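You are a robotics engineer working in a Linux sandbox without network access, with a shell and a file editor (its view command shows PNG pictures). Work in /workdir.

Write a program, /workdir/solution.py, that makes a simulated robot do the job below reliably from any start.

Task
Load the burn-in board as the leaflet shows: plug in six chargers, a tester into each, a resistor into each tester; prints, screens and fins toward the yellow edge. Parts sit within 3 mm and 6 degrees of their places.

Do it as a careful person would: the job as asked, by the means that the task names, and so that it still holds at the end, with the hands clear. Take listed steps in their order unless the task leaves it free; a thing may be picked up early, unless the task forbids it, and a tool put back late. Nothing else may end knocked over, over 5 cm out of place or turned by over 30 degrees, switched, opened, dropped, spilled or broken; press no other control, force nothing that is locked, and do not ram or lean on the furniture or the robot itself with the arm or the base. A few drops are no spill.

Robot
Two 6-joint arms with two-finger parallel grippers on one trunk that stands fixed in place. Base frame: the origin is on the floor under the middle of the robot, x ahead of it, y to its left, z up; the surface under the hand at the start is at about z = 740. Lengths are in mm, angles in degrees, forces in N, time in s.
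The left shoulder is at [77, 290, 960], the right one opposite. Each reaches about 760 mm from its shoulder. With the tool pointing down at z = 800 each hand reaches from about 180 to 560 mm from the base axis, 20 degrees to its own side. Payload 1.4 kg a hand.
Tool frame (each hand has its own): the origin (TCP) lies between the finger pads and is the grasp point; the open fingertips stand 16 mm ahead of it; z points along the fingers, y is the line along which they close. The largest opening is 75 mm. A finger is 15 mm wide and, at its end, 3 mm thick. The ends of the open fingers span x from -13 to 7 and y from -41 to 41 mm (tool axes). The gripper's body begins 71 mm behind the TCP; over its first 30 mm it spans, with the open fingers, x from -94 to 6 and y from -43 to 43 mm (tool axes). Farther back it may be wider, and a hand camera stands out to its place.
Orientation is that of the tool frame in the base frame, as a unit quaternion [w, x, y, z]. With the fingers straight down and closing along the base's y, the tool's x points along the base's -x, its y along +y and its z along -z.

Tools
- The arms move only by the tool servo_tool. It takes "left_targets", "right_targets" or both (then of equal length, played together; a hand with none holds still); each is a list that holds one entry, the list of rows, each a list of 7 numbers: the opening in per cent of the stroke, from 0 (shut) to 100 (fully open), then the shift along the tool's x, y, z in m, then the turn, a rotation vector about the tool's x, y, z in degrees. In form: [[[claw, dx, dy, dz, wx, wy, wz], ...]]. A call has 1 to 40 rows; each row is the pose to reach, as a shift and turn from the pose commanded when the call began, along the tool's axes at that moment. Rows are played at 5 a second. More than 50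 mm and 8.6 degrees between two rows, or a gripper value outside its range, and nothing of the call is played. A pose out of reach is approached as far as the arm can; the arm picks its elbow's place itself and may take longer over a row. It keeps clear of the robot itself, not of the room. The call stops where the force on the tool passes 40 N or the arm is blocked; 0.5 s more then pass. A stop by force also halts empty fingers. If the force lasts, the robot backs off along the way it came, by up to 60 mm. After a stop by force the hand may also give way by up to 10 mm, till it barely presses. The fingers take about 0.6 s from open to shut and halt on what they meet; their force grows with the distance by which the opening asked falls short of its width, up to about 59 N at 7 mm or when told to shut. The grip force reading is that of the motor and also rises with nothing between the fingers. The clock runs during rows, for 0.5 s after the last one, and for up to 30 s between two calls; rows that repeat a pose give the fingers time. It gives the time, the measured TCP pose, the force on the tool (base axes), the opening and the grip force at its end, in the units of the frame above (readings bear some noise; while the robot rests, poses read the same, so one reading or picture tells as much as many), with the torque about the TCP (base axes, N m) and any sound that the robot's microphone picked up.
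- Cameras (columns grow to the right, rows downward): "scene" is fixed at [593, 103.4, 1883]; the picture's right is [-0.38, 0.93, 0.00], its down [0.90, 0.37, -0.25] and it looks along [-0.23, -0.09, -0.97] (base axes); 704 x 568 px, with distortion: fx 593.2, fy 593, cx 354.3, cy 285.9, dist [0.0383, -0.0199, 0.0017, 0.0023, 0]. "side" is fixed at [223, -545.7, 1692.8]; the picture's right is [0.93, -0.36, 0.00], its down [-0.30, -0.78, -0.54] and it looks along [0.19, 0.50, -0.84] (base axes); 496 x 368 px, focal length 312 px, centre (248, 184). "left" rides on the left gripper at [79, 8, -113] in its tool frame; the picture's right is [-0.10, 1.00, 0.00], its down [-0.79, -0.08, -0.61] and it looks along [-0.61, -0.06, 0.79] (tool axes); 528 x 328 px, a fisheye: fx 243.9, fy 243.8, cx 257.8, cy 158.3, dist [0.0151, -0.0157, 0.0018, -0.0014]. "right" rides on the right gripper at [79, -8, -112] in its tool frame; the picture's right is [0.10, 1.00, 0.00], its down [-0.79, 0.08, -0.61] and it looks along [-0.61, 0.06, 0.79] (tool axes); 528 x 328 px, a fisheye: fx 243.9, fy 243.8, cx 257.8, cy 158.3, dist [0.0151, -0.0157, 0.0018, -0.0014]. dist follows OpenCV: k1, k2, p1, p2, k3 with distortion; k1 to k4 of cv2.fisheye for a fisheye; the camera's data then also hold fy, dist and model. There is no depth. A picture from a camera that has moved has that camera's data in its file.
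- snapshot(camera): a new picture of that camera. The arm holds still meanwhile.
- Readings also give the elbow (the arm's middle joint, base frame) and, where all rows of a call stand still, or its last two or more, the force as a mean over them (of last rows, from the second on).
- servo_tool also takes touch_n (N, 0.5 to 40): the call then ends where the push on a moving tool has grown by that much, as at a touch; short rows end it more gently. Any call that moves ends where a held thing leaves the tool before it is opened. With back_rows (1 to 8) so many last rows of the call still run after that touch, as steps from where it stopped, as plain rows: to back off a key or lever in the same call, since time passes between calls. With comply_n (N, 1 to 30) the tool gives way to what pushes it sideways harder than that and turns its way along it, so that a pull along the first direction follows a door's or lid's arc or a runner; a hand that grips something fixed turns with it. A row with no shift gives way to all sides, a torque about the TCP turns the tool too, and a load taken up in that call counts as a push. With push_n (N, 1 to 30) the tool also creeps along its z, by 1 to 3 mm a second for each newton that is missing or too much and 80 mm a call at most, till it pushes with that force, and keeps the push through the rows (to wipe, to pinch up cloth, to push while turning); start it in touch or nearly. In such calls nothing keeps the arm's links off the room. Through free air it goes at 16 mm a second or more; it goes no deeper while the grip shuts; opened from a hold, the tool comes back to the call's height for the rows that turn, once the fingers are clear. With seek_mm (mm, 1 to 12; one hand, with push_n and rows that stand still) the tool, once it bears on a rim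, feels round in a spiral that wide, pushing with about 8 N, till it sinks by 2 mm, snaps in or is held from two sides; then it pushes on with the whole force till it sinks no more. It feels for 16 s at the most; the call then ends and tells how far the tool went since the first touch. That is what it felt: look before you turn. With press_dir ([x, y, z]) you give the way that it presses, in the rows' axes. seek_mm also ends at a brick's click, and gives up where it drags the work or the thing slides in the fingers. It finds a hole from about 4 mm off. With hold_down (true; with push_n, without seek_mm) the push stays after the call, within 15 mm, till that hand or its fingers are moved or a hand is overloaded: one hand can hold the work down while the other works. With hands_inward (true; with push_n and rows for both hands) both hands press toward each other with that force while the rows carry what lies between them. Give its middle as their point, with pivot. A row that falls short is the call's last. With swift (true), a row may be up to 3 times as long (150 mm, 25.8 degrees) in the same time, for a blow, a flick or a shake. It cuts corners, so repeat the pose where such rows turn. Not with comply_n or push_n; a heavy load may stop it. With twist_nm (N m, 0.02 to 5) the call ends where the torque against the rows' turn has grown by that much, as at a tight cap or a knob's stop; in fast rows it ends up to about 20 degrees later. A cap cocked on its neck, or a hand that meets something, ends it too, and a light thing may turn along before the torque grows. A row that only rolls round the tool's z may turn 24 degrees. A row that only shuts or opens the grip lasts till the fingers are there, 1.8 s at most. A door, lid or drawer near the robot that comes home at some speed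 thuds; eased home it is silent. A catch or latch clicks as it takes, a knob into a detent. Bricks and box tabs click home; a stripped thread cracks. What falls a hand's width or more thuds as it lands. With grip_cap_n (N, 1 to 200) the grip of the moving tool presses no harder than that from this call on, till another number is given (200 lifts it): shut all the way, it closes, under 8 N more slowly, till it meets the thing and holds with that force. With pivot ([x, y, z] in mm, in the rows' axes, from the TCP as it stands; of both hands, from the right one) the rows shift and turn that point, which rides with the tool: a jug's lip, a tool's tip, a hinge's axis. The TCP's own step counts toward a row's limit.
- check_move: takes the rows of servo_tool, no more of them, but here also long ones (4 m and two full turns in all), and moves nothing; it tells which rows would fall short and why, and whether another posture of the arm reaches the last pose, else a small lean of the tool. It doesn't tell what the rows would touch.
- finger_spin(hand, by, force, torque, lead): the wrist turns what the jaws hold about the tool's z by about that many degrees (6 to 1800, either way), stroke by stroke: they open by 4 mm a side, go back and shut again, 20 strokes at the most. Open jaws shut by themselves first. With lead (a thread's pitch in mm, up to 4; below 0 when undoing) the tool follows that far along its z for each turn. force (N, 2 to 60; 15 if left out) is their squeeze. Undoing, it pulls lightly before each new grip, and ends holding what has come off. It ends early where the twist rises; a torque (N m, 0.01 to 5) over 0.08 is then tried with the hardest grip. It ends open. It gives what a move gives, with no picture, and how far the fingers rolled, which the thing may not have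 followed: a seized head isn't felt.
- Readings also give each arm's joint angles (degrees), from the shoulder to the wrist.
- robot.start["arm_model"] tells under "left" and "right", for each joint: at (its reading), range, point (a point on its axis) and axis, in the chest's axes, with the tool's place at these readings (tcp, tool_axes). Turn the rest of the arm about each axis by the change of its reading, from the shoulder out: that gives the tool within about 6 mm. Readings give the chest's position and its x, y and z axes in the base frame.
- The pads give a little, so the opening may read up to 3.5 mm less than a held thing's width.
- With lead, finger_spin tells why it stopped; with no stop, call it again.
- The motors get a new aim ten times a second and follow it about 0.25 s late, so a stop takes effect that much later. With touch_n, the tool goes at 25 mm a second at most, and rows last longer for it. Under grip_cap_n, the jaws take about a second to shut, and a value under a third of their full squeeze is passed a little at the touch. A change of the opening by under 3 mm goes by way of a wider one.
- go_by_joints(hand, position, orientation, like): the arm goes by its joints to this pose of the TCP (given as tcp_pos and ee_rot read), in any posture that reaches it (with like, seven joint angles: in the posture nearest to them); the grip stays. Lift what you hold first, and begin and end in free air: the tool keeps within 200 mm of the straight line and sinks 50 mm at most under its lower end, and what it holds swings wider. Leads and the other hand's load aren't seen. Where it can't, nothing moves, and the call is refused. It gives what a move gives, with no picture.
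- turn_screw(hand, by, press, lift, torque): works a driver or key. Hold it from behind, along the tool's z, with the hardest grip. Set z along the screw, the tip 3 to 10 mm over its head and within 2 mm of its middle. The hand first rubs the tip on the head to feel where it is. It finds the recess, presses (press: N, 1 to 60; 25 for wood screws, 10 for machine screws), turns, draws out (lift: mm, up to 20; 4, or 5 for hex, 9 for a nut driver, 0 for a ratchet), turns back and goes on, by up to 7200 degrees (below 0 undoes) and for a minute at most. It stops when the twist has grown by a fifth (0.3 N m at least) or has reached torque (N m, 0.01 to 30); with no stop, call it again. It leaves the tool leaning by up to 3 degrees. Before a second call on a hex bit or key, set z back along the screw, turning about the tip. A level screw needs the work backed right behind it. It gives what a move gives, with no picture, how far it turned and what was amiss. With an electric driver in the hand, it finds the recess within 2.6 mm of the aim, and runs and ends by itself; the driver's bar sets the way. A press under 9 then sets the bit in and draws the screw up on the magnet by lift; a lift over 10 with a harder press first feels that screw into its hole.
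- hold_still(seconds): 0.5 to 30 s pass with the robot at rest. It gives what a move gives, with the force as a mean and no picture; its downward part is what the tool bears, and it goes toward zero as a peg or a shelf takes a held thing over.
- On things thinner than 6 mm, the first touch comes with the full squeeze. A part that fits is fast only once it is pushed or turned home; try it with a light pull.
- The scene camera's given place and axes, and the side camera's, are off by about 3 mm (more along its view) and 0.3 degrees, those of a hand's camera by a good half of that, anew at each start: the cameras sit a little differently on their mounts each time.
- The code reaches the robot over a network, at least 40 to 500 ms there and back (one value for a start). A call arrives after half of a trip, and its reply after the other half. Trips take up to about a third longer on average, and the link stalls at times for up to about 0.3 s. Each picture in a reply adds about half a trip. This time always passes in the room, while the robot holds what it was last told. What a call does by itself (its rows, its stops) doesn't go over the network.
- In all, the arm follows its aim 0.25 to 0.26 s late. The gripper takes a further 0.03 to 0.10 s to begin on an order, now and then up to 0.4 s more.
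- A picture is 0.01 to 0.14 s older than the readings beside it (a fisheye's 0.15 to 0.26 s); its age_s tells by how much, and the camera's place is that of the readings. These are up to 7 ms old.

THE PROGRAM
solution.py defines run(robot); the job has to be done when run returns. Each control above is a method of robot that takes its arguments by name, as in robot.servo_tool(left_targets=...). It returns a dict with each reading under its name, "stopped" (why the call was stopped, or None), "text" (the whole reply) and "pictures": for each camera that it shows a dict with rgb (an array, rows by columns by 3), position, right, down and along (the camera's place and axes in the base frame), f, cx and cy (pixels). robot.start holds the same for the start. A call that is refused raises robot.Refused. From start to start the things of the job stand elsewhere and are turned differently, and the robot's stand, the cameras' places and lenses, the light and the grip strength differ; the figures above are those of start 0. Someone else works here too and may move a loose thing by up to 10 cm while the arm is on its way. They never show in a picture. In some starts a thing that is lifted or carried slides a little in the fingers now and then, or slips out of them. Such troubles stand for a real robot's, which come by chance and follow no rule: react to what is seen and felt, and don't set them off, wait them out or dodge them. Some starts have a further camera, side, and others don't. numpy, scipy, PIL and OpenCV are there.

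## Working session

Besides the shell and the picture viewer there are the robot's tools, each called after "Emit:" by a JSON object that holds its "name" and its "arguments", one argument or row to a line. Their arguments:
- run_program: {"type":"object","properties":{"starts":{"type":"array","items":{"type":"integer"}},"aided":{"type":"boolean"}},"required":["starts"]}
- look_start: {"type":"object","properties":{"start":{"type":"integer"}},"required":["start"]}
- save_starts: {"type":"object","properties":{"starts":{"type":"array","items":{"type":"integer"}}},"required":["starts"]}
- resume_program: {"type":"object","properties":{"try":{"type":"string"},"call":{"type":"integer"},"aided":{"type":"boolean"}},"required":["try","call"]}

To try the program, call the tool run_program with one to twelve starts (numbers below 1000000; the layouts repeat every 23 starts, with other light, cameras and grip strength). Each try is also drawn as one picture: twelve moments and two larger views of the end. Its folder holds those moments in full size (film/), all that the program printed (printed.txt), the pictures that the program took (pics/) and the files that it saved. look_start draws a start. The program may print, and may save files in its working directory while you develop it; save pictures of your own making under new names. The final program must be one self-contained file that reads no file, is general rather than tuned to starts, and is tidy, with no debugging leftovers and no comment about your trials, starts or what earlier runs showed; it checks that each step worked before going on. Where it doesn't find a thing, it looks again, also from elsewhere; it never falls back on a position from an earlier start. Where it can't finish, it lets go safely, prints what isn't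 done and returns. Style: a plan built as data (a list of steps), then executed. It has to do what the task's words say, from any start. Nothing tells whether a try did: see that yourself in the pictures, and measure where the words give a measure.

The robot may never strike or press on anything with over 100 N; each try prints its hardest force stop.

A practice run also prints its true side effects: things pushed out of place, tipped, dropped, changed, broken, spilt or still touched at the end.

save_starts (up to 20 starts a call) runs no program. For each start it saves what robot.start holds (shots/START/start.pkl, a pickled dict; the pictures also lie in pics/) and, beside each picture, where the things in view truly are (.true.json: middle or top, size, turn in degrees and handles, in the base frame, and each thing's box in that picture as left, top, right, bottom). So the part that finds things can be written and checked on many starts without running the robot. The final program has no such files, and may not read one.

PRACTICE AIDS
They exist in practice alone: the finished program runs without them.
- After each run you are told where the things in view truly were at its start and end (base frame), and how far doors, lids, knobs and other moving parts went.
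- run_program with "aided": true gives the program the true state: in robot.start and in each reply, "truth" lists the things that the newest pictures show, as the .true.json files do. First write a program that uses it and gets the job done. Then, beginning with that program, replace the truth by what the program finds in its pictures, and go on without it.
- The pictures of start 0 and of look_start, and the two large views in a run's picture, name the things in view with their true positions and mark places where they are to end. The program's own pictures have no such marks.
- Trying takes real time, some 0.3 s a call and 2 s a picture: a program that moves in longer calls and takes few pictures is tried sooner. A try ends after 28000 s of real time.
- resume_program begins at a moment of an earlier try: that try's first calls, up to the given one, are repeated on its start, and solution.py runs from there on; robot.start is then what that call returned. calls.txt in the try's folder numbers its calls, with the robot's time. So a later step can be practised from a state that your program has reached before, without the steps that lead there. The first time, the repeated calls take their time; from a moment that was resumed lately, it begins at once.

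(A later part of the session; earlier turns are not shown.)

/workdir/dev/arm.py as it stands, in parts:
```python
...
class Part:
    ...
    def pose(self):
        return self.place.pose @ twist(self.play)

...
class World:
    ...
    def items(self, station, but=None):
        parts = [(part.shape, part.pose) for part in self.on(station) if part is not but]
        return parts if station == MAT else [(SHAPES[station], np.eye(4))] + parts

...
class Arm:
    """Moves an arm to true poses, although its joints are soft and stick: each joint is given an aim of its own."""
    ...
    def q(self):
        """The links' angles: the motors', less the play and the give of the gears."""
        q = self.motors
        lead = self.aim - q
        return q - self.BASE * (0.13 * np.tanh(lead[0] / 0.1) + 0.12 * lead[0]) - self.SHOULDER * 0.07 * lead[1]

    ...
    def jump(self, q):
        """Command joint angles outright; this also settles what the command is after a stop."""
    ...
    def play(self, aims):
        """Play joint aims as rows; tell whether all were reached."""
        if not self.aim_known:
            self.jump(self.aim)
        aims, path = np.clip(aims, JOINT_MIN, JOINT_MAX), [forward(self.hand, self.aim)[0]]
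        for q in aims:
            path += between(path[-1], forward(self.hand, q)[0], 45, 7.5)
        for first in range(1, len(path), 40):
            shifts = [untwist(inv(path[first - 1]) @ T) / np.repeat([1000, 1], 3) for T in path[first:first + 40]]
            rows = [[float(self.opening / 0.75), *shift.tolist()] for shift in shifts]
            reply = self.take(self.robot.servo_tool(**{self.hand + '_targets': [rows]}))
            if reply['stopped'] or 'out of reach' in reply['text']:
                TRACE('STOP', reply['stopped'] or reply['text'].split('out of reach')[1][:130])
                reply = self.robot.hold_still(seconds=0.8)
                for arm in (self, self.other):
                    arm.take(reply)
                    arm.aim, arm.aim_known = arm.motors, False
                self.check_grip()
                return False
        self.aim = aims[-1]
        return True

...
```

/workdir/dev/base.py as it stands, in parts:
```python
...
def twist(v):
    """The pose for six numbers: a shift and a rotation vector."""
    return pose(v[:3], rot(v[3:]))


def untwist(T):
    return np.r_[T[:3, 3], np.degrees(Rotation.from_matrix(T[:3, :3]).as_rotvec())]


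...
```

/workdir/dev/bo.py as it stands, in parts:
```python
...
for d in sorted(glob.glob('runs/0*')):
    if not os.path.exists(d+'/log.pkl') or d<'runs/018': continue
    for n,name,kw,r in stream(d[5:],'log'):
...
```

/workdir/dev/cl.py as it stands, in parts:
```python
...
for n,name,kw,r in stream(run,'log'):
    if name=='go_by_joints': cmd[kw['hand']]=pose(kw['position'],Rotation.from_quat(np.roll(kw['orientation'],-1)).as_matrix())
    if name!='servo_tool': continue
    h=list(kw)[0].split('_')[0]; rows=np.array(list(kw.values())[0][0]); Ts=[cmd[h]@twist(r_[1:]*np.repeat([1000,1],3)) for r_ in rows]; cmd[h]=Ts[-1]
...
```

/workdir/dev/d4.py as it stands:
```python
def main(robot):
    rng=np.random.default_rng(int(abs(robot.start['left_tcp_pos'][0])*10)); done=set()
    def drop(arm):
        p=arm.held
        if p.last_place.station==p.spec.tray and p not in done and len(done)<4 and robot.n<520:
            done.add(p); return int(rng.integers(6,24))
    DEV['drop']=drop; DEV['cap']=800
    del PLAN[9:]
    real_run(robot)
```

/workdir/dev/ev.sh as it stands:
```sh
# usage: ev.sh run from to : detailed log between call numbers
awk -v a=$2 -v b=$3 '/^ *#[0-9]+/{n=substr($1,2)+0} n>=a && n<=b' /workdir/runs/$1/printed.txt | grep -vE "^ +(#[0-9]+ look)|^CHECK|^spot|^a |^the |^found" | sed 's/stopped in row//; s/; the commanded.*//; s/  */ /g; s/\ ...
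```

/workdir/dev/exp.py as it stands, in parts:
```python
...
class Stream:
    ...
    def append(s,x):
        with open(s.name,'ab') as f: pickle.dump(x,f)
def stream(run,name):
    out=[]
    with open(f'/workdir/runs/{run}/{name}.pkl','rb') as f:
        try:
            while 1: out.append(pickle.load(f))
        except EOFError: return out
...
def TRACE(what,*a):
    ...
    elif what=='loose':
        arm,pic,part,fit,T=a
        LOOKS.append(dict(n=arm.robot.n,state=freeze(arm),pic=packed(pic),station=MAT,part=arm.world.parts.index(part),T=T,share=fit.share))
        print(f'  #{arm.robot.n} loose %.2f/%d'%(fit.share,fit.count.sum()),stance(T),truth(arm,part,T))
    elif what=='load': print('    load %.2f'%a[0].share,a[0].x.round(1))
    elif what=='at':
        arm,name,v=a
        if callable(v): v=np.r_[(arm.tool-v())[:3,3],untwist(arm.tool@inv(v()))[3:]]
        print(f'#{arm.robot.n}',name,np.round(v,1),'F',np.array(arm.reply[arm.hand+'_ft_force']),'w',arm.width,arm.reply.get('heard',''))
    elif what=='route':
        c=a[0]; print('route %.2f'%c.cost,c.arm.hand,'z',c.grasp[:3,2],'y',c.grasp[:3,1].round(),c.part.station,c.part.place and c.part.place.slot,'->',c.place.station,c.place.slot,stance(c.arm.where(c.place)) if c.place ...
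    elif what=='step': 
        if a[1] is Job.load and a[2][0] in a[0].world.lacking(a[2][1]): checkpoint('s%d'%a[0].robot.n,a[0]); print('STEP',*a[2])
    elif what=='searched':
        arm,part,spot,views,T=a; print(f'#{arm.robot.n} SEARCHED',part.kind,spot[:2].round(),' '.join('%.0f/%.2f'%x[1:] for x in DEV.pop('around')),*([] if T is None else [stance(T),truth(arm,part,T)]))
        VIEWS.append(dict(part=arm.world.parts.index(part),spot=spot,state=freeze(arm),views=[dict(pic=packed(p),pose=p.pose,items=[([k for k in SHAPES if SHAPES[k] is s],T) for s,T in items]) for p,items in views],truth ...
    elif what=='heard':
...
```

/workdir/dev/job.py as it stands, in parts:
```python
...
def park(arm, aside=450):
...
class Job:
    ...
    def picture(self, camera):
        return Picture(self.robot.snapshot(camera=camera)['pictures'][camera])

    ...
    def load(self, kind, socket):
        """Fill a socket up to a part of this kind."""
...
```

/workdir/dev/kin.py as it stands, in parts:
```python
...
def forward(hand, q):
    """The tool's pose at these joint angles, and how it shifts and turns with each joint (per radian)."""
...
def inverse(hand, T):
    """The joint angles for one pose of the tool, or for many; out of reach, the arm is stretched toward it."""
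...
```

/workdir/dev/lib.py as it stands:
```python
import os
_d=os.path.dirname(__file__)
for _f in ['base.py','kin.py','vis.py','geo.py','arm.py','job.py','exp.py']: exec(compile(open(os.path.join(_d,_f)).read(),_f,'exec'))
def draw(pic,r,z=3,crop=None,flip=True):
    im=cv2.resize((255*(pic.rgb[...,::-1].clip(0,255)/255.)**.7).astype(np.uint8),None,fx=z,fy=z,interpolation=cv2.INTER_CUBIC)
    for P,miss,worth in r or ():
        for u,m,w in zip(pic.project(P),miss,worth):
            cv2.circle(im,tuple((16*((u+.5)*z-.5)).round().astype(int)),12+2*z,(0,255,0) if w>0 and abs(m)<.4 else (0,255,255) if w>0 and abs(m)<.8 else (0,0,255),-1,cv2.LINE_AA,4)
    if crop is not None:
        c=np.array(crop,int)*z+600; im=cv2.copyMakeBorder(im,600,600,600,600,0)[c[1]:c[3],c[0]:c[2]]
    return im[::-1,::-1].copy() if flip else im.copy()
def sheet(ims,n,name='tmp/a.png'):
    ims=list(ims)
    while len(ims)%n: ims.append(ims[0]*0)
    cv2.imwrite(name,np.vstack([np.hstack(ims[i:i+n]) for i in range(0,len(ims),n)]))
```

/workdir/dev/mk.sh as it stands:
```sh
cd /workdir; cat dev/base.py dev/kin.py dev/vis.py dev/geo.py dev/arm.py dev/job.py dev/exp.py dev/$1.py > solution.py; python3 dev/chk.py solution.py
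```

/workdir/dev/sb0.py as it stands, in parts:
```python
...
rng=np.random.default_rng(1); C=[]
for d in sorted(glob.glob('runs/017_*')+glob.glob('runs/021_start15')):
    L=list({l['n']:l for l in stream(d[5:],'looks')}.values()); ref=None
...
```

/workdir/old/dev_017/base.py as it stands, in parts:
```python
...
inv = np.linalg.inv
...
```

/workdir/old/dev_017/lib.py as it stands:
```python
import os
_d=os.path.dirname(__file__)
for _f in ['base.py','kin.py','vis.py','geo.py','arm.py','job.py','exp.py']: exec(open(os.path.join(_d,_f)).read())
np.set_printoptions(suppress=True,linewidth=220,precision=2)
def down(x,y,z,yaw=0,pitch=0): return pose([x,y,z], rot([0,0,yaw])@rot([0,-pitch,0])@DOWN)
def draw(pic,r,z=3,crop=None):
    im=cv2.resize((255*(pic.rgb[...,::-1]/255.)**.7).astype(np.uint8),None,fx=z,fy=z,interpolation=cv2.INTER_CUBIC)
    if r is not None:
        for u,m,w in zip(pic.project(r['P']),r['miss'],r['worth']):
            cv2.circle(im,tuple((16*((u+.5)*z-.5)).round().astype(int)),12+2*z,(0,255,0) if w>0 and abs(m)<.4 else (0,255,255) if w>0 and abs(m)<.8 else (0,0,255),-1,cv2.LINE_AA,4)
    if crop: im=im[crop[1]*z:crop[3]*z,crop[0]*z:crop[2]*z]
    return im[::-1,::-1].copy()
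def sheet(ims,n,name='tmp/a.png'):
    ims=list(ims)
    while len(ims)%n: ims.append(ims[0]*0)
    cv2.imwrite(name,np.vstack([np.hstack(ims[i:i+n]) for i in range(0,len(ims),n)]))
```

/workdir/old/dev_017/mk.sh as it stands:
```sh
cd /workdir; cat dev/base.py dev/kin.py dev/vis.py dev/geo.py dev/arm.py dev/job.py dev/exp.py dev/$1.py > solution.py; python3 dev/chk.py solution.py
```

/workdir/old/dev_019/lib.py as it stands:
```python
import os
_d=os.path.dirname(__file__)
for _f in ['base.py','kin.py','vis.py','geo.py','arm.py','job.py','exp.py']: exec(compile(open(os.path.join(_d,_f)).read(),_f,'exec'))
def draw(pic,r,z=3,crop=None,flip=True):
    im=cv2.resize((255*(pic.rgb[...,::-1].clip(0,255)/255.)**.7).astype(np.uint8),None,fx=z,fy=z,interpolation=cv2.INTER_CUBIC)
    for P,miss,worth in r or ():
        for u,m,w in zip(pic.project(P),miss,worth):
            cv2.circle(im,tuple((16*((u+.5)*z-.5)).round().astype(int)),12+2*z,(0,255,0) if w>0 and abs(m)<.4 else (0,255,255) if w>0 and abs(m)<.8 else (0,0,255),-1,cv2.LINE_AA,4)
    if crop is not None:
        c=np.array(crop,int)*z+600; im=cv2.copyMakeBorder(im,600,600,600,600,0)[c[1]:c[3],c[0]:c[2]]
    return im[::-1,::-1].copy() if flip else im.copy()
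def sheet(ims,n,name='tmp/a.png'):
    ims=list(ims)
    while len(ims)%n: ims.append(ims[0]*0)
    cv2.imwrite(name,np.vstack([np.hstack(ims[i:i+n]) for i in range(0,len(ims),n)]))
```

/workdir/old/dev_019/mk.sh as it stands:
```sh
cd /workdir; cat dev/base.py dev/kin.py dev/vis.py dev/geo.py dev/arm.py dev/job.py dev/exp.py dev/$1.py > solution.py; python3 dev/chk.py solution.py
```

View /workdir/tmp/a.png

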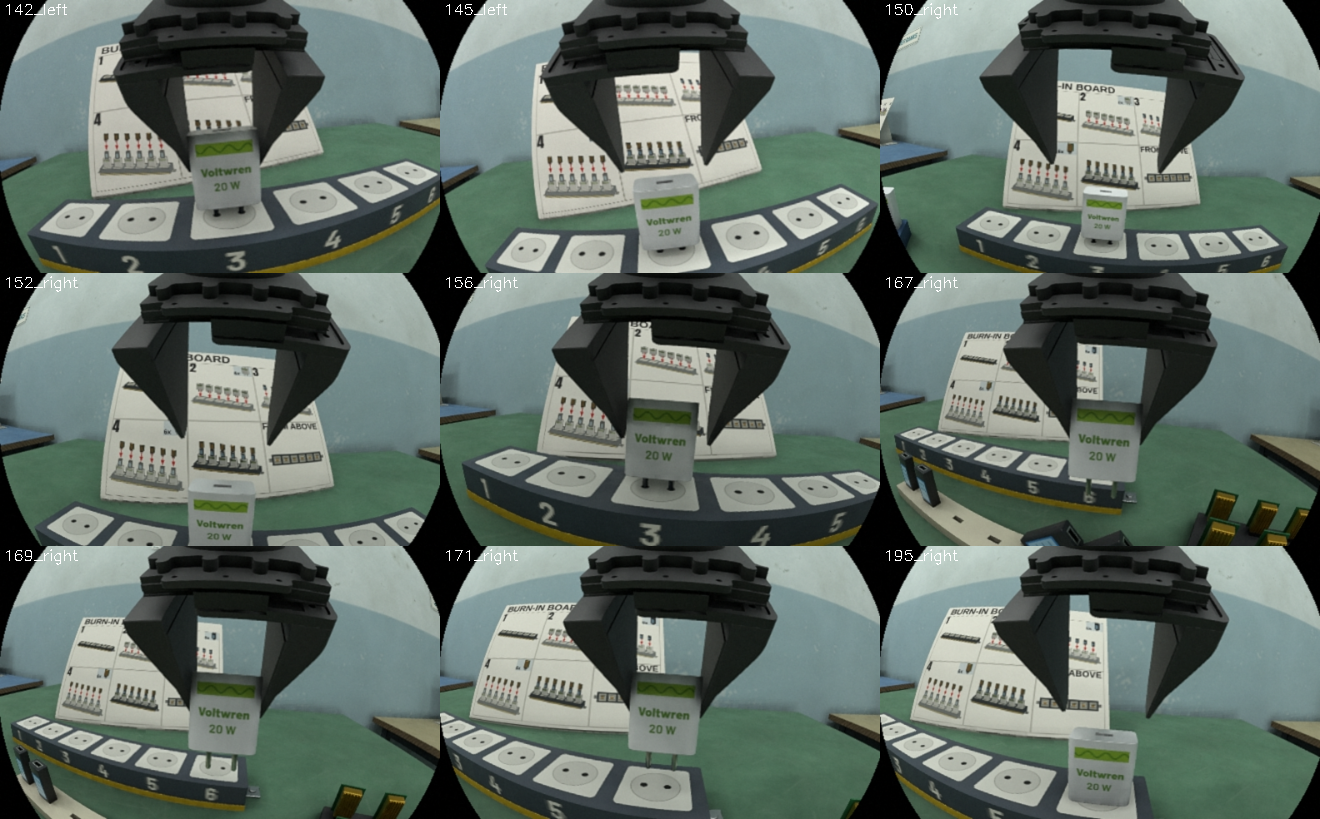

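```bash
cd /workdir && cat > dev/rw.py <<'E'
from lib import *
import sys
run=sys.argv[1]; lo,hi=map(int,sys.argv[2:4]); cmd={}; h='left'
for n,name,kw,r in stream(run,'log'):
    if name=='go_by_joints': h=kw['hand']; cmd[h]=pose(kw['position'],Rotation.from_quat(np.roll(kw['orientation'],-1)).as_matrix())
    Ts=[]
    if name=='servo_tool':
        h=list(kw)[0].split('_')[0]; rows=np.array(list(kw.values())[0][0]); Ts=[cmd[h]@twist(r_[1:]*np.repeat([1000,1],3)) for r_ in rows]; cmd[h]=Ts[-1]
    if lo<=n<=hi:
        if name=='snapshot': print(n,'snap'); continue
        T=pose(r[h+'_tcp_pos'],Rotation.from_quat(np.roll(r[h+'_ee_rot'],-1)).as_matrix())
        print(n,name[:5],h[0],'t',r['time'],'rows',len(Ts),T[:3,3].round(),'q',inverse(h,T).round(1),'aim',inverse(h,cmd[h]).round(1),'F',np.round(r[h+'_ft_force']),r.get('heard') or '',r['stopped'] or '')
        if str(n) in sys.argv[4:]:
            for T in Ts: print('     ',T[:3,3].round(),inverse(h,T).round(1))
            print(r['text'][:300])
E
python3 dev/rw.py 023_start208 133 145 139; sh dev/ev.sh 023_start208 133 146; grep -E "#1(34|42|44) look" runs/023_start208/printed.txt
```

```text
133 servo r t 239.2 rows 4 [600.  -1. 812.] q [ 33.7  67.6 -46.2  33.5 -23.6  23.5] aim [ 33.9  67.5 -45.8  33.3 -23.7  23.5] F [-2. -1.  0.]  
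134 snap
135 servo r t 242.1 rows 7 [601.  -1. 842.] q [ 33.6  69.5 -57.   43.8 -23.6  23.4] aim [ 33.9  69.2 -56.5  44.6 -23.   23.6] F [5. 2. 0.]  
136 servo r t 243.3 rows 2 [602.  -0. 842.] q [ 33.6  70.5 -59.1  44.8 -23.6  23.5] aim [ 33.9  67.8 -56.5  44.6 -23.   23.6] F [11.  7. -2.]  
137 servo r t 244.6 rows 2 [602.  -0. 846.] q [ 33.6  69.9 -58.6  44.5 -23.6  23.4] aim [ 33.9  66.4 -56.5  44.6 -23.   23.6] F [12.  7. -2.]  
138 servo r t 245.8 rows 2 [602.  -0. 854.] q [ 33.6  68.3 -57.3  44.2 -23.4  23.5] aim [ 33.9  65.1 -56.5  44.6 -23.   23.6] F [ 6.  4. -3.]  
139 servo r t 249.8 rows 15 [ 498. -218.  865.] q [ 14.1  22.3  19.7  12.5 -11.8   8.7] aim [ 14.2  20.4  17.9  10.6 -10.8   7.8] F [-2. -0. -4.]  
      [594.   4. 880.] [ 34.7  61.5 -48.5  40.  -25.1  24.7]
      [581.   2. 885.] [ 35.4  56.7 -40.5  37.  -25.6  25.2]
      [569.   2. 889.] [ 36.1  53.4 -35.5  35.8 -26.   25.9]
      [557.   0. 895.] [ 36.8  50.  -30.6  34.5 -26.5  26.5]
      [533.  -1. 905.] [ 38.3  44.3 -23.   33.4 -27.4  27.8]
      [535. -23. 901.] [ 35.6  41.5 -17.7  30.5 -24.2  25. ]
      [533. -41. 901.] [ 34.   38.4 -12.3  27.5 -23.3  23.7]
      [531. -58. 899.] [ 32.3  36.1  -8.   25.2 -22.3  22.2]
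      [529. -76. 899.] [ 30.6  33.6  -3.7  22.8 -21.3  20.8]
      [ 526. -110.  897.] [ 26.9  29.4   3.4  18.8 -19.   17.7]
      [ 523. -144.  896.] [ 23.   25.9   9.3  15.5 -16.5  14.5]
      [ 520. -177.  895.] [ 18.7  22.9  14.1  12.8 -13.8  11.2]
      [ 517. -211.  894.] [ 14.2  20.4  17.9  10.6 -10.8   7.8]
      [ 517. -211.  894.] [ 14.2  20.4  17.9  10.6 -10.8   7.8]
      [ 517. -211.  894.] [ 14.2  20.4  17.9  10.6 -10.8   7.8]
time: 249.8
left_tcp_pos: [316.7, 451.7, 984.9]
left_ee_rot: [0.163, -0.005, 0.987, -0.004]
left_ft_force: [-3.3, -3.3, -2.9]
left_mean force: [-2.98, -2.21, -1.75]
left_wrist_torque: [0.12, -0.03, 0.06]
left_grip_width: 57.4
left_grasp_force: 0.0
left_joint angles: [-32.0, -0.7, 0.0, 103.7, 61.2, 7
140 snap
141 snap
142 snap
143 servo r t 253.4 rows 6 [ 591. -212.  833.] q [11.6 42.2 -3.4 13.5 -9.1  7. ] aim [11.4 43.  -4.1 13.3 -8.3  6.3] F [-12.  -2.  -0.]  
144 snap
145 servo r t 255.8 rows 5 [ 592. -208.  817.] q [12.2 44.2 -3.1 11.4 -9.4  7.2] aim [12.5 45.3 -2.   9.  -9.7  7.3] F [ 0. -1.  3.]  
#134 shut [0.3 0 -0.7 -0.3 1.4 -0.4] w 45.4 
 load 0.93 [-0.3 0.1 0.3 0 -0 0 ]
 load 0.95 [-0.3 0.1 0 -0 -0.5 0.1]
  #134 look r board w 0 share 0.98/547 [-0.3 -0.8 -1.6 -0.  -0.1 -0.1] [1.  0.9]
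  #142 look r board w 0 share 0.98/564 [-2.8  0.  -2.4  0.5 -0.4 -0.5] [1.]
  #144 look r board w 0 share 1.00/354 [-0.4 -1.8 -1.3  0.2 -0.1  0. ] [1.]
```

```bash
cd /workdir && cat > dev/lag.py <<'E'
from lib import *
import glob,os
out=[]
for d in sorted(glob.glob('runs/0*')):
    if not os.path.exists(d+'/log.pkl') or d<'runs/021': continue
    cmd={}; L=stream(d[5:],'log')
    for i,(n,name,kw,r) in enumerate(L):
        if name=='go_by_joints': cmd[kw['hand']]=pose(kw['position'],Rotation.from_quat(np.roll(kw['orientation'],-1)).as_matrix())
        if name!='servo_tool': continue
        h=list(kw)[0].split('_')[0]; rows=np.array(list(kw.values())[0][0]); a=cmd[h]; cmd[h]=a@twist(rows[-1][1:]*np.repeat([1000,1],3))
        if norm(rows[-1][1:4])>.12 and not r['stopped'] and 'out of reach' not in r['text']:
            T=pose(r[h+'_tcp_pos'],Rotation.from_quat(np.roll(r[h+'_ee_rot'],-1)).as_matrix())
            k=0
            while i+1+k<len(L) and L[i+1+k][1]=='snapshot': k+=1
            out.append((T[2,3]-cmd[h][2,3],d[5:],n,h[0],len(rows),k,inverse(h,a).round(),inverse(h,cmd[h]).round(),(inverse(h,T)-inverse(h,cmd[h])).round(1)))
z=np.array([o[0] for o in out]); print(len(z),np.percentile(z,[0,.5,1,5,25,50,75,95,99,100]), np.bincount([o[5] for o in out]))
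for o in sorted(out,key=lambda o:o[0])[:14]: print('%.0f'%o[0],*o[1:])
print()
for o in [o for o in out if o[5]==3][:14]: print('%.0f'%o[0],*o[1:])
E
python3 dev/lag.py | sed 's/\. / /g; s/  */ /g'
```

```text
1838 [-28.58 -16.3 -15.36 -8.3 -2.23 -0.31 2.21 7.64 10.63 25.81] [ 541 1255 41 1]
-29 023_start208 139 r 15 3 [ 34 65 -57 45 -23 24.] [ 14 20 18 11 -11 8.] [-0 1.9 1.8 1.9 -1 0.9]
-21 022_start200 505 r 39 1 [ 71 56 -27 54 -26 -83.] [ 56 32 -3 15 -47 46.] [ 0.5 2.3 -1 2.4 1.1 -0.7]
-19 022_start205 484 l 7 0 [ -7 59 -12 51 -4 -26.] [ -7 46 -19 64 -3 -27.] [-0.3 1.7 1.9 -1.6 -0.1 0.2]
-19 022_start205 518 l 7 0 [ -7 59 -13 52 -3 -26.] [ -7 46 -18 65 -3 -27.] [-0.2 2.3 1 -1 -0 0.2]
-19 022_start205 501 l 7 0 [ -7 59 -13 52 -2 -26.] [ -7 47 -19 65 -2 -28.] [-0.3 1.9 1.5 -1.2 -0.1 0.1]
-18 022_start202 692 l 14 0 [-32 56 -35 36 19 -22.] [-17 37 -14 40 -16 31.] [-0.4 2.4 -0.1 -0.9 0.8 -0.6]
-18 022_start204 280 r 11 1 [ 32 57 -38 21 -25 19.] [ 31 25 9 6 -24 18.] [ 0.1 2.3 -0.9 1.8 -0.9 0.9]
-18 022_start205 553 l 7 0 [ -7 59 -13 52 -3 -26.] [ -7 46 -18 65 -2 -28.] [-0.2 2.3 0.5 -0.6 0.1 0.1]
-17 022_start201 344 l 18 1 [-42 58 -37 18 32 -26.] [-0 13 28 4 4 -5.] [ 0.2 2.2 0.5 -1 0.6 -0.9]
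-16 023_start209 140 r 13 1 [ 35 53 -38 33 -22 26.] [13 17 21 6 -8 11.] [-0.4 2 -0.5 1.8 -1 0.9]
-16 022_start202 1062 l 7 0 [-35 67 -16 65 -25 -60.] [-34 54 -20 77 -31 -60.] [ 0.5 2 1.1 -1.1 -0.3 0.3]
-16 021_start15 154 r 10 1 [ 36 51 -33 28 -23 28.] [ 24 18 14 13 -15 19.] [ 0.3 1.9 -0.3 1.5 -1.2 0.8]
-16 023_start209 323 r 12 1 [ 35 53 -38 33 -23 27.] [ 24 19 15 13 -16 18.] [-0.4 2.1 -0.6 1.5 -0.7 0.7]
-16 022_start202 742 l 14 0 [-32 56 -35 35 19 -22.] [-17 37 -13 40 -16 31.] [-0.4 2 0.1 -1.3 1.1 -1 ]

-29 023_start208 139 r 15 3 [ 34 65 -57 45 -23 24.] [ 14 20 18 11 -11 8.] [-0 1.9 1.8 1.9 -1 0.9]
```

```bash
cd /workdir && f(){ python3 dev/rw.py "$@" | grep -v snap | sed 's/\. / /g; s/  */ /g' | cut -c1-190; echo; }; f 023_start209 136 141; f 021_start15 150 155; f 023_start208 339 344; grep -nE "TROUBLE|slid" runs/021_start8/printed.txt | head -8; f 021_start8 203 208
```

```text
136 servo r t 233.4 rows 4 [588 9 830.] q [ 34.6 59.1 -31.9 23.5 -22.5 26.7] aim [ 34.8 59 -31.8 23.5 -22.5 26.7] F [-3 -3 -0.] 
138 servo r t 235.6 rows 7 [585 6 866.] q [ 34.5 56.8 -36.3 31.3 -22.4 26.5] aim [ 34.8 54.3 -38.4 32.6 -22.2 26.4] F [-0 -2 -6.] 
139 servo r t 236.6 rows 2 [586 7 875.] q [ 34.5 56.1 -36.6 31.5 -22.3 26.5] aim [ 34.8 53.3 -38.4 32.6 -22.2 26.4] F [-0 -2 -6.] 
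140 servo r t 239.8 rows 13 [ 515 -212 894.] q [13.1 18.7 21 7.5 -9.1 11.6] aim [13.5 16.8 21.5 5.7 -8.1 10.8] F [ 9 3 -2.] 

150 servo r t 251.5 rows 4 [582 17 835.] q [ 35.5 56.5 -27.1 19.3 -22.8 28.4] aim [ 35.7 56.6 -27.2 19.5 -22.7 28.5] F [-1 -1 -0.] 
152 servo r t 254.3 rows 7 [580 14 874.] q [ 35.4 53.9 -31.5 27.1 -22.7 28.3] aim [ 35.7 51.5 -33.1 28.3 -22.7 28.4] F [-0 -1 -4.] 
153 servo r t 255.6 rows 2 [581 14 881.] q [ 35.4 53.2 -31.7 27.4 -22.8 28.3] aim [ 35.7 50.8 -33.1 28.3 -22.7 28.4] F [ 4 3 -5.] 
154 servo r t 258.5 rows 10 [ 505 -135 920.] q [ 24.2 19.4 14.1 14.4 -16.1 19.6] aim [ 23.9 17.5 14.3 12.8 -14.9 18.7] F [ 9 5 -1.] 

339 servo r t 650.6 rows 4 [596 -75 810.] q [ 26.2 58.4 -29.6 28.8 -17.4 19.7] aim [ 26 58.3 -29.5 28.8 -17.3 19.6] F [2 2 0.] 
341 servo r t 653.5 rows 7 [595 -77 850.] q [ 26.1 56.1 -34.8 36.9 -17.3 19.6] aim [ 26 53.7 -36.2 38 -17.6 19.4] F [-1 0 -5.] 
342 servo r t 654.7 rows 2 [596 -77 854.] q [ 26.1 55.9 -35.3 37.5 -17.2 19.7] aim [ 26 53 -36.2 38 -17.6 19.4] F [-1 -1 -5.] 
343 servo r t 657.2 rows 8 [ 515 -147 894.] q [ 22.6 29.5 0.4 28.9 -16.1 16.8] aim [ 22.6 27.8 0.8 27 -15 15.7] F [ 6 4 -1.] 

93:slid? 0.14 0.26 [ 0.73  0.11 -0.17  0.16  7.54 -0.3 ]
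94:slid? 0.26 0.74 [  2.71  -0.52  -2.48  -0.07 -11.84  -0.3 ]
95:slid? 0.74 0.22 [-41.    -3.23 -10.17  -3.26  61.68  14.62]
120:slid? 0.27 0.28 [-0.46 -0.04 -2.54  0.34 -4.59 -1.2 ]
121:slid? 0.27 0.27 [-17.04  -0.45   1.58  -0.24  22.69  -1.5 ]
122:slid? 0.27 0.68 [23.66 -1.19 21.34  0.93 24.17 -0.25]
125:slid? 0.53 0.61 [-2.5  -0.02  7.26  0.07 11.75 -0.36]
126:slid? 0.61 0.12 [15.39  0.5  -1.83  0.06 -3.65  1.59]
204 servo l t 347.6 rows 7 [536 330 837.] q [ 10.7 28.7 25.1 -8.7 -25.8 19.9] aim [ 11 26.7 23.4 -7.6 -25.6 19.8] F [-1 -0 -7.] 
205 servo l t 348.8 rows 2 [538 330 845.] q [ 10.7 27.8 24.9 -8.3 -25.8 19.8] aim [ 11 25.7 23.4 -7.6 -25.6 19.8] F [-1 -2 -6.] 
206 servo l t 354.1 rows 22 [469 -65 910.] q [-49.7 39.2 -12.7 25.9 36.3 -38.8] aim [-49.8 40.5 -14.2 26.8 37.5 -39.7] F [-8 10 -2.] 
208 servo l t 358.7 rows 6 [467 -62 946.] q [-49.7 38.1 -19.9 35.7 36.2 -38.7] aim [-50.1 35.8 -21.6 36.7 36.6 -39 ] F [ 1 0 -5.] 
```

```bash
cd /workdir && sed -n '86,96p;112,127p' runs/021_start8/printed.txt | cut -c1-120; grep -l "slipped out" runs/0[01]*/printed.txt runs/021*/printed.txt | tr '\n' ' '; ls runs/017_start8 | head -20 | tr '\n' ' '
```

```text
  #111 look l chargers w 0 share 0.97/653 [-0.1 -0.8  0.2  0.1  0.   0.2] [1.  1.  1.  1.  1.  0.9]
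#111 above [ 0.3 -2.4 -1.2  0.4  0.1 -0.2] F [-10.6  -3.1   0.5] w 59.4 
  #114 look l chargers w 0 share 0.81/443 [ 0.2 -0.3  0.5 -0.2  0.1  0. ] [1.  0.8 0.8 0.9 0.4 0.4]
#114 down [-0.7 -0.3 -1.5 -0.2  0.4 -0.2] F [-0.2 -0.5  3.4] w 59.4 
  #116 look l chargers w 0 share 0.85/461 [-0.1 -0.  -0.1 -0.  -0.1 -0. ] [1.  0.9 0.8 1.  0.4 0.5]
#116 shut [-0.6  0.2 -1.6 -0.4  0.6 -0.3] F [0.9 0.8 0.3] w 45.3 
  #120 look l board w 0 share 0.99/661 [ 1.1 -1.9 -0.6  0.1 -0.   0.2] [1. 1.]
slid? 0.14 0.26 [ 0.73  0.11 -0.17  0.16  7.54 -0.3 ]
slid? 0.26 0.74 [  2.71  -0.52  -2.48  -0.07 -11.84  -0.3 ]
slid? 0.74 0.22 [-41.    -3.23 -10.17  -3.26  61.68  14.62]
    load 0.74 [ 1.4 -0.1 -2.6  0.5 -4.6 -0.3]
  #138 look r board w 0 share 0.97/722 [ 0.6 -0.1 -0.1 -0.   0.2 -0. ] [1.  1.  0.9]
  #140 look r board w 0 share 0.96/495 [-0.7 -1.  -0.2  0.1 -0.   0.2] [1.  1.  0.8]
#140 above [-2.  -1.  -0.5 -0.2  0.4  0. ] F [-13.   -9.   -0.6] w 59.4 
  #143 look r board w 0 share 0.96/557 [-0.3  0.3 -0.3 -0.1 -0.  -0. ] [1.  1.  0.9]
#143 down [ 1.1  1.2  0.5  0.   0.1 -0.5] F [-1.   0.2  3.7] w 59.4 
  #146 look r board w 0 share 0.96/559 [-0.3 -0.1 -0.   0.  -0.  -0. ] [1.  1.  0.9]
#146 shut [ 0.7 -0.  -0.1  0.4  0.2 -0.1] F [0.9 0.4 0.8] w 45.5 
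  #150 look r board w 0 share 0.90/664 [-0.9 -0.7 -0.1  0.1 -0.1  0.1] [0.9 0.9]
slid? 0.27 0.28 [-0.46 -0.04 -2.54  0.34 -4.59 -1.2 ]
slid? 0.27 0.27 [-17.04  -0.45   1.58  -0.24  22.69  -1.5 ]
slid? 0.27 0.68 [23.66 -1.19 21.34  0.93 24.17 -0.25]
    load 0.68 [-1.4 -0.1  2.5  0.2  0.9  0.5]
  #152 look r board w 0 share 0.90/202 [ 0.8 -1.3 -2.2 -0.   0.2  0.1] [1.  0.8]
slid? 0.53 0.61 [-2.5  -0.02  7.26  0.07 11.75 -0.36]
slid? 0.61 0.12 [15.39  0.5  -1.83  0.06 -3.65  1.59]
    load 0.61 [-2.5 -0.   7.3  0.1 11.7 -0.4]
runs/021_start8/printed.txt calls.txt d185.ck film film.png log.pkl looks.pkl pics printed.txt s172.ck s225.ck s257.ck s26.ck s295.ck s325.ck s364.ck s400.ck s437.ck s473.ck s563.ck s598.ck 
```

```bash
cd /workdir && f(){ python3 dev/rw.py "$@" | sed 's/\. / /g; s/  */ /g' | cut -c1-220; echo; }; f 021_start8 117 121;  f 021_start8 147 153; f 017_start8 181 186; grep -l -i "slip\|left the tool" runs/01*/printed.txt runs/00*/printed.txt| tr '\n' ' '; python3 - <<'E'
import sys; sys.path.insert(0,'dev')
from lib import *
for n,name,kw,r in stream('023_start208','log'):
    if n in (136,139): print(n,{k:v for k,v in r.items() if k.startswith('right') }); print(r['text'][-350:] if n==139 else '')
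import json
for k in (167,168,169):
    d=json.load(open(f'runs/023_start208/pics/{k}_right.json')); print(d['position'],d['along'])
E
```

```text
117 servo l t 190.4 rows 7 [561 391 836.] q [ 16.4 39.1 1.4 16.5 -26.1 29 ] aim [ 16.7 36.6 -0.1 17.7 -25.8 29 ] F [-1 -1 -6.] 
118 servo l t 191.7 rows 2 [563 392 846.] q [ 16.4 37.7 1.4 16.7 -26 29 ] aim [ 16.7 35.6 -0.1 17.7 -25.8 29 ] F [ 1 0 -6.] 
119 servo l t 196.7 rows 20 [506 5 912.] q [-38 37.7 -14.6 32.6 22.9 -32.5] aim [-38.2 39 -16.1 33.6 24 -33.5] F [-10 8 -3.] 
120 snap
121 servo l t 201.1 rows 9 [590 9 850.] q [-31.6 65.4 -52.6 45.6 17.6 -28.9] aim [-31.1 67 -53.9 46.4 16.5 -27.8] F [-14 9 -2.] 

147 servo r t 244.0 rows 7 [586 -1 857.] q [ 35.3 55.3 -29.6 24.2 -27.9 26.8] aim [ 35 52.7 -30.8 24.3 -27.7 26.7] F [-2 -0 -5.] 
148 servo r t 245.2 rows 2 [588 -1 864.] q [ 35.3 54.6 -29.5 24 -27.8 26.8] aim [ 35 51.7 -30.8 24.3 -27.7 26.7] F [-0 -1 -6.] 
149 servo r t 248.3 rows 11 [ 496 -142 898.] q [ 24.9 19.7 18.7 10.7 -19.4 21 ] aim [ 24.8 17.5 19.6 9.1 -18 20 ] F [ 9 5 -1.] 
150 snap
151 servo r t 252.3 rows 8 [ 582 -136 871.] q [ 23.2 34.2 24 -35 -22.1 11.5] aim [ 22.7 35.3 23.4 -37.6 -23.3 10.7] F [-6 -2 2.] 
152 snap
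153 servo r t 255.4 rows 6 [ 576 -133 847.] q [ 24.9 43 31.5 -63.5 -25.1 7.4] aim [ 25.3 44 32.6 -66 -26 6.4] F [ 2 -0 4.] 

181 servo l t 294.8 rows 4 [538 329 799.] q [ 11.1 35 29.1 -22.5 -27.4 18.8] aim [ 11.4 35.1 29.1 -22.5 -27.3 18.7] F [ 0 -0 0.] 
182 snap
183 servo l t 297.6 rows 7 [535 328 836.] q [ 11.1 28.5 27.7 -13.4 -27.4 18.8] aim [ 11.4 26.4 26 -12.2 -27.2 18.9] F [-1 -0 -7.] 
184 servo l t 298.7 rows 2 [536 328 844.] q [ 11.1 27.5 27.7 -13.3 -27.4 18.8] aim [ 11.4 25.4 26 -12.2 -27.2 18.9] F [-1 -1 -6.] 
185 servo l t 301.1 rows 26 [414 376 911.] q [ 24.8 -2.2 45.7 3.1 -35.5 28.3] aim [-50.5 38.1 -8.6 20.5 38.7 -38.8] F [-7 -5 -2.] stopped in row 8 (left hand): the held thing left the tool; the commanded pose is now the 
186 snap

runs/016_start10/printed.txt runs/017_start15/printed.txt runs/017_start8/printed.txt runs/018_start1/printed.txt runs/018_start4/printed.txt runs/019_start0/printed.txt runs/019_start12/printed.txt runs/019_start16/printed.txt runs/019_start18/printed.txt runs/019_start22/printed.txt runs/019_start3/printed.txt runs/019_start6/printed.txt runs/019_start9/printed.txt 136 {'right_tcp_pos': [601.7, -0.3, 841.9], 'right_ee_rot': [0.343, -0.024, 0.938, -0.036], 'right_ft_force': [11.3, 7.0, -1.7], 'right_wrist_torque': [0.0, -0.15, -0.05], 'right_grip_width': 45.4, 'right_grasp_force': 56.2, 'right_joint angles': [33.6, 70.5, 0.0, 31.0, 44.8, 113.5, 23.4], 'right_elbow': [284.1, -150.8, 1048.0], "right joints allow a turn about the tool's z of": [90.0, -70.0]}

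139 {'right_tcp_pos': [498.3, -217.9, 865.4], 'right_ee_rot': [0.316, -0.014, 0.948, -0.036], 'right_ft_force': [-1.7, -0.2, -4.5], 'right_mean force': [4.38, 1.35, -2.6], 'right_wrist_torque': [-0.06, 0.13, -0.12], 'right_grip_width': 45.4, 'right_grasp_force': 56.5, 'right_joint angles': [14.1, 22.4, 0.0, 109.6, 12.7, 101.8, 8.7], 'right_elbow': [176.9, -270.8, 1204.1], "right joints allow a turn about the tool's z of": [110.0, -130.0]}
right_wrist_torque: [-0.06, 0.13, -0.12]
right_grip_width: 45.4
right_grasp_force: 56.5
right_joint angles: [14.1, 22.4, 0.0, 109.6, 12.7, 101.8, 8.7]
right_elbow: [176.9, -270.8, 1204.1]
right joints allow a turn about the tool's z of: [110.0, -130.0]
chest position: [0.1, 0.0, 960.0]
chest axes: [[1.0, 0.0, 0.0], [0.0, 1.0, 0.0], [0.0, 0.0, 1.0]]
[370.3, -222.0, 909.3] [0.9626, 0.0418, -0.2675]
[372.6, -221.4, 910.9] [0.9652, 0.0432, -0.2579]
[372.7, -221.4, 911.0] [0.9653, 0.0433, -0.2576]
```

```bash
cd /workdir && cat > dev/x1.py <<'E'
def main(robot):
    L={n:(name,kw) for n,name,kw,r in stream('023_start208','log')}
    def show(r):
        print(r['time'],r['right_tcp_pos'],r['right_joint angles'],r['right_ft_force'],r['right_wrist_torque'],r['right_grip_width'],r['stopped'])
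    show(robot.start)
    rows=L[139][1]['right_targets'][0]
    show(robot.servo_tool(right_targets=[rows[:5]]))
    robot.snapshot(camera='side') if 0 else None
    robot.snapshot(camera='right')
    for k in range(8): show(robot.hold_still(seconds=0.5))
E
sh dev/mk.sh x1
```

```text
(no output)
```

Emit:
{"name": "resume_program", "arguments": {
  "try": "023_start208",
  "call": 138
}}

```text
start 208: the program ran to its end; ended at 259 s after 10 calls; force stops 0; side effects: burn charger0 is still touched; picture: runs/024_start208/film.png
truly, at the start (base frame, mm): new charger middle [365.0, 359.0, 780.0], turned -51.0 degrees; usb tester middle [483.0, 20.0, 771.0], turned -98.0 degrees; load resistor middle [467.0, -324.0, 771.0], turned -119.0 degrees; new charger middle [408.0, 306.0, 780.0], turned -51.0 degrees; usb tester middle [476.0, -29.0, 771.0], turned -98.0 degrees; load resistor middle [440.0, -372.0, 771.0], turned -119.0 degrees; new charger middle [450.0, 253.0, 780.0], turned -51.0 degrees; usb tester middle [469.0, -79.0, 771.0], turned -98.0 degrees; load resistor middle [413.0, -420.0, 771.0], turned -119.0 degrees; new charger middle [413.0, 398.0, 780.0], turned -51.0 degrees; usb tester middle [462.0, -128.0, 771.0], turned -98.0 degrees; load resistor middle [518.0, -353.0, 771.0], turned -119.0 degrees; new charger middle [456.0, 345.0, 780.0], turned -51.0 degrees; usb tester middle [455.0, -178.0, 771.0], turned -98.0 degrees; load resistor middle [491.0, -401.0, 771.0], turned -119.0 degrees; new charger middle [498.0, 292.0, 780.0], turned -51.0 degrees
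truly, at the end (base frame, mm): new charger middle [522.0, 10.0, 889.0], turned -89.0 degrees; usb tester middle [483.0, 20.0, 771.0], turned -98.0 degrees; load resistor middle [467.0, -324.0, 771.0], turned -119.0 degrees; new charger middle [408.0, 306.0, 780.0], turned -51.0 degrees; usb tester middle [476.0, -29.0, 771.0], turned -98.0 degrees; load resistor middle [440.0, -372.0, 771.0], turned -119.0 degrees; new charger middle [450.0, 253.0, 780.0], turned -51.0 degrees; usb tester middle [469.0, -79.0, 771.0], turned -98.0 degrees; load resistor middle [413.0, -420.0, 771.0], turned -119.0 degrees; new charger middle [414.0, 399.0, 780.0], turned -53.0 degrees; usb tester middle [462.0, -128.0, 771.0], turned -98.0 degrees; load resistor middle [518.0, -353.0, 771.0], turned -119.0 degrees; new charger middle [457.0, 344.0, 780.0], turned -53.0 degrees; usb tester middle [455.0, -178.0, 771.0], turned -98.0 degrees; load resistor middle [491.0, -401.0, 771.0], turned -119.0 degrees; new charger middle [499.0, 291.0, 780.0], turned -51.0 degrees
```

```bash
cd /workdir && d=$(ls -d runs/024*); echo $d; cut -c1-200 $d/printed.txt | head -14
```

```text
runs/024_start208
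245.8 [601.7, -0.6, 854.7] [33.6, 68.5, 0.0, 32.4, 44.5, 113.5, 23.5] [6.7, 4.9, -3.7] [0.02, -0.13, -0.07] 45.4 None
248.3 [528.1, -3.3, 894.1] [38.1, 44.1, 0.0, 69.1, 32.3, 116.1, 27.0] [-9.2, -8.9, -1.7] [0.07, -0.16, -0.03] 45.4 stopped in row 5 (right hand): the arm was blocked; the commanded pose is now the mea
250.1 [528.2, -2.8, 895.9] [38.1, 44.2, 0.0, 68.7, 32.8, 116.1, 27.0] [-9.5, -8.6, -1.3] [0.09, -0.16, 0.0] 45.4 None
251.4 [528.3, -2.7, 895.9] [38.1, 44.2, 0.0, 68.6, 32.8, 116.1, 27.0] [-8.6, -8.8, -1.4] [0.07, -0.12, -0.03] 45.4 None
252.7 [528.4, -2.7, 896.0] [38.1, 44.2, 0.0, 68.6, 32.8, 116.1, 27.0] [-9.3, -8.6, -1.4] [0.13, -0.14, -0.01] 45.4 None
254.0 [528.4, -2.6, 896.0] [38.1, 44.2, 0.0, 68.6, 32.8, 116.1, 27.0] [-8.2, -7.0, -1.6] [0.05, -0.17, -0.04] 45.4 None
255.3 [528.5, -2.5, 896.0] [38.1, 44.2, 0.0, 68.5, 32.8, 116.1, 27.0] [-8.2, -7.5, -2.3] [0.09, -0.1, -0.06] 45.4 None
256.6 [528.5, -2.5, 896.1] [38.1, 44.2, 0.0, 68.5, 32.8, 116.1, 27.0] [-8.2, -7.2, -2.0] [0.09, -0.12, -0.03] 45.4 None
257.9 [528.6, -2.4, 896.1] [38.1, 44.3, 0.0, 68.5, 32.8, 116.1, 27.0] [-8.3, -7.5, -2.0] [0.06, -0.13, -0.02] 45.4 None
259.2 [528.7, -2.4, 896.1] [38.1, 44.3, 0.0, 68.5, 32.8, 116.1, 27.0] [-8.5, -8.1, -1.4] [0.03, -0.14, -0.02] 45.4 None
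ALL DONE
                                                                                                                                                                                                        
```

```bash
cd /workdir && cat > dev/x1.py <<'E'
def main(robot):
    L={n:(name,kw) for n,name,kw,r in stream('023_start208','log')}
    def show(r,aim=None):
        T=pose(r['right_tcp_pos'],Rotation.from_quat(np.roll(r['right_ee_rot'],-1)).as_matrix()); q=inverse('right',T); J=forward('right',q)[1]
        tau=J[:3].T@np.array(r.get('right_mean force',r['right_ft_force']))/1000+J[3:].T@r['right_wrist_torque']
        print(r['time'],r['right_tcp_pos'],q[1:4].round(1),'aim by torque',(q-np.degrees(tau/Arm.STIFFNESS))[1:4].round(1),'mine',aim is not None and inverse('right',aim)[1:4].round(1),r['stopped'])
    show(robot.start); show(robot.hold_still(seconds=1))
    rows=np.array(L[139][1]['right_targets'][0]); A=forward('right',[33.9,65.1,-56.5,44.6,-23,23.6])[0]
    print(robot.check_move(right_targets=[rows.tolist()])['text'][:400])
    last=np.eye(4)
    for row in rows[:6]:
        T=twist(row[1:]*np.repeat([1000,1],3)); v=untwist(inv(last)@T)/np.repeat([1000,1],3); last=T
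        show(robot.servo_tool(right_targets=[[[0,*v.tolist()]]]),A@T); show(robot.hold_still(seconds=1))
E
sh dev/mk.sh x1
```

```text
(no output)
```

Emit:
{"name": "resume_program", "arguments": {
  "try": "023_start208",
  "call": 138
}}

```text
start 208: the program ran to its end; ended at 265 s after 14 calls; force stops 0; side effects: burn charger0 is still touched; picture: runs/025_start208/film.png
truly, at the start (base frame, mm): new charger middle [365.0, 359.0, 780.0], turned -51.0 degrees; usb tester middle [483.0, 20.0, 771.0], turned -98.0 degrees; load resistor middle [467.0, -324.0, 771.0], turned -119.0 degrees; new charger middle [408.0, 306.0, 780.0], turned -51.0 degrees; usb tester middle [476.0, -29.0, 771.0], turned -98.0 degrees; load resistor middle [440.0, -372.0, 771.0], turned -119.0 degrees; new charger middle [450.0, 253.0, 780.0], turned -51.0 degrees; usb tester middle [469.0, -79.0, 771.0], turned -98.0 degrees; load resistor middle [413.0, -420.0, 771.0], turned -119.0 degrees; new charger middle [413.0, 398.0, 780.0], turned -51.0 degrees; usb tester middle [462.0, -128.0, 771.0], turned -98.0 degrees; load resistor middle [518.0, -353.0, 771.0], turned -119.0 degrees; new charger middle [456.0, 345.0, 780.0], turned -51.0 degrees; usb tester middle [455.0, -178.0, 771.0], turned -98.0 degrees; load resistor middle [491.0, -401.0, 771.0], turned -119.0 degrees; new charger middle [498.0, 292.0, 780.0], turned -51.0 degrees
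truly, at the end (base frame, mm): new charger middle [524.0, -15.0, 874.0], turned -91.0 degrees; usb tester middle [483.0, 20.0, 771.0], turned -98.0 degrees; load resistor middle [467.0, -324.0, 771.0], turned -119.0 degrees; new charger middle [408.0, 306.0, 780.0], turned -51.0 degrees; usb tester middle [476.0, -29.0, 771.0], turned -98.0 degrees; load resistor middle [440.0, -372.0, 771.0], turned -119.0 degrees; new charger middle [450.0, 253.0, 780.0], turned -51.0 degrees; usb tester middle [469.0, -79.0, 771.0], turned -98.0 degrees; load resistor middle [413.0, -420.0, 771.0], turned -119.0 degrees; new charger middle [414.0, 399.0, 780.0], turned -53.0 degrees; usb tester middle [462.0, -128.0, 771.0], turned -98.0 degrees; load resistor middle [518.0, -353.0, 771.0], turned -119.0 degrees; new charger middle [457.0, 344.0, 780.0], turned -53.0 degrees; usb tester middle [455.0, -178.0, 771.0], turned -98.0 degrees; load resistor middle [491.0, -401.0, 771.0], turned -119.0 degrees; new charger middle [499.0, 291.0, 780.0], turned -51.0 degrees
```

```bash
cd /workdir && d=$(ls -d runs/025*); echo $d; cut -c1-220 $d/printed.txt | head -20
```

```text
runs/025_start208
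245.8 [601.7, -0.6, 854.7] [ 68.2 -57.2  44.2] aim by torque [ 67.4 -56.8  49.1] mine False None
247.7 [601.7, -0.5, 855.1] [ 68.3 -57.4  44.4] aim by torque [ 67.6 -56.9  49.1] mine False None
every row is in reach
249.1 [588.2, -1.1, 861.0] [ 62.4 -47.3  40.5] aim by torque [ 60.4 -49.2  35.6] mine [ 61.5 -48.5  40. ] None
250.9 [594.4, 2.7, 873.5] [ 61.9 -48.3  39.7] aim by torque [ 60.  -50.7  31.4] mine False None
251.9 [579.5, 0.6, 861.8] [ 59.3 -41.4  37.5] aim by torque [ 59.6 -40.   43.9] mine [ 56.7 -40.5  37. ] None
253.7 [574.2, -2.8, 852.6] [ 59.2 -39.6  37.2] aim by torque [ 57.1 -41.   34.7] mine False None
254.7 [568.1, 0.0, 866.6] [ 55.9 -36.2  36. ] aim by torque [ 56.4 -33.8  46.7] mine [ 53.4 -35.5  35.8] None
256.6 [567.8, 0.2, 868.0] [ 55.8 -36.3  36.2] aim by torque [ 56.6 -33.8  46.2] mine False None
257.6 [554.1, -1.9, 871.2] [ 52.5 -31.   35.1] aim by torque [ 53.1 -28.6  44.8] mine [ 50.  -30.6  34.5] None
259.4 [553.8, -1.5, 873.4] [ 52.2 -30.9  35.1] aim by torque [ 52.7 -28.6  44.5] mine False None
260.4 [534.0, -0.1, 886.8] [ 47.  -24.6  34. ] aim by torque [ 47.7 -22.2  42.9] mine [ 44.3 -23.   33.4] None
262.2 [532.4, -1.5, 888.4] [ 46.5 -24.   34. ] aim by torque [ 47.  -21.8  42. ] mine False None
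263.2 [528.9, -28.5, 880.7] [ 44.1 -18.9  33.2] aim by torque [ 44.7 -16.7  41.3] mine [ 41.5 -17.7  30.5] None
265.0 [530.7, -27.6, 882.2] [ 43.9 -18.7  32.4] aim by torque [ 44.4 -16.3  41.1] mine False None
ALL DONE
                                                                                                                                                                                                                            
```

```bash
cd /workdir && cat > dev/x2.py <<'E'
def main(robot):
    L={n:(name,kw) for n,name,kw,r in stream('023_start208','log')}
    def show(r,aim=None):
        T=pose(r['right_tcp_pos'],Rotation.from_quat(np.roll(r['right_ee_rot'],-1)).as_matrix()); q=inverse('right',T); J=forward('right',q)[1]
        tau=J[:3].T@np.array(r.get('right_mean force',r['right_ft_force']))/1000+J[3:].T@r['right_wrist_torque']
        print(r['time'],r['right_tcp_pos'],q[1:4].round(1),r['right_ft_force'],'mine',aim is not None and inverse('right',aim)[1:4].round(1),r['stopped'])
    job=Job(robot); l,a=job.arms; park(l); a.opening=0
    for mode in (0,1):
        a.jump(np.array([33.9,50,-35.8,33.3,-23.7,23.5])); a.play([np.array([33.9,67.5,-45.8,33.3,-23.7,23.5])]*3)
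        for n in (135,136,137,138): show(robot.servo_tool(**L[n][1]))
        rows=np.array(L[139][1]['right_targets'][0]); A=forward('right',[33.9,65.1,-56.5,44.6,-23,23.6])[0]
        if mode==0: show(robot.servo_tool(**L[139][1])); show(robot.hold_still(seconds=1)); continue
        last=np.eye(4)
        for row in rows[:6]:
            T=twist(row[1:]*np.repeat([1000,1],3)); v=untwist(inv(last)@T)/np.repeat([1000,1],3); last=T
            show(robot.servo_tool(right_targets=[[[0,*v.tolist()]]]),A@T); show(robot.hold_still(seconds=1))
E
sh dev/mk.sh x2
```

```text
(no output)
```

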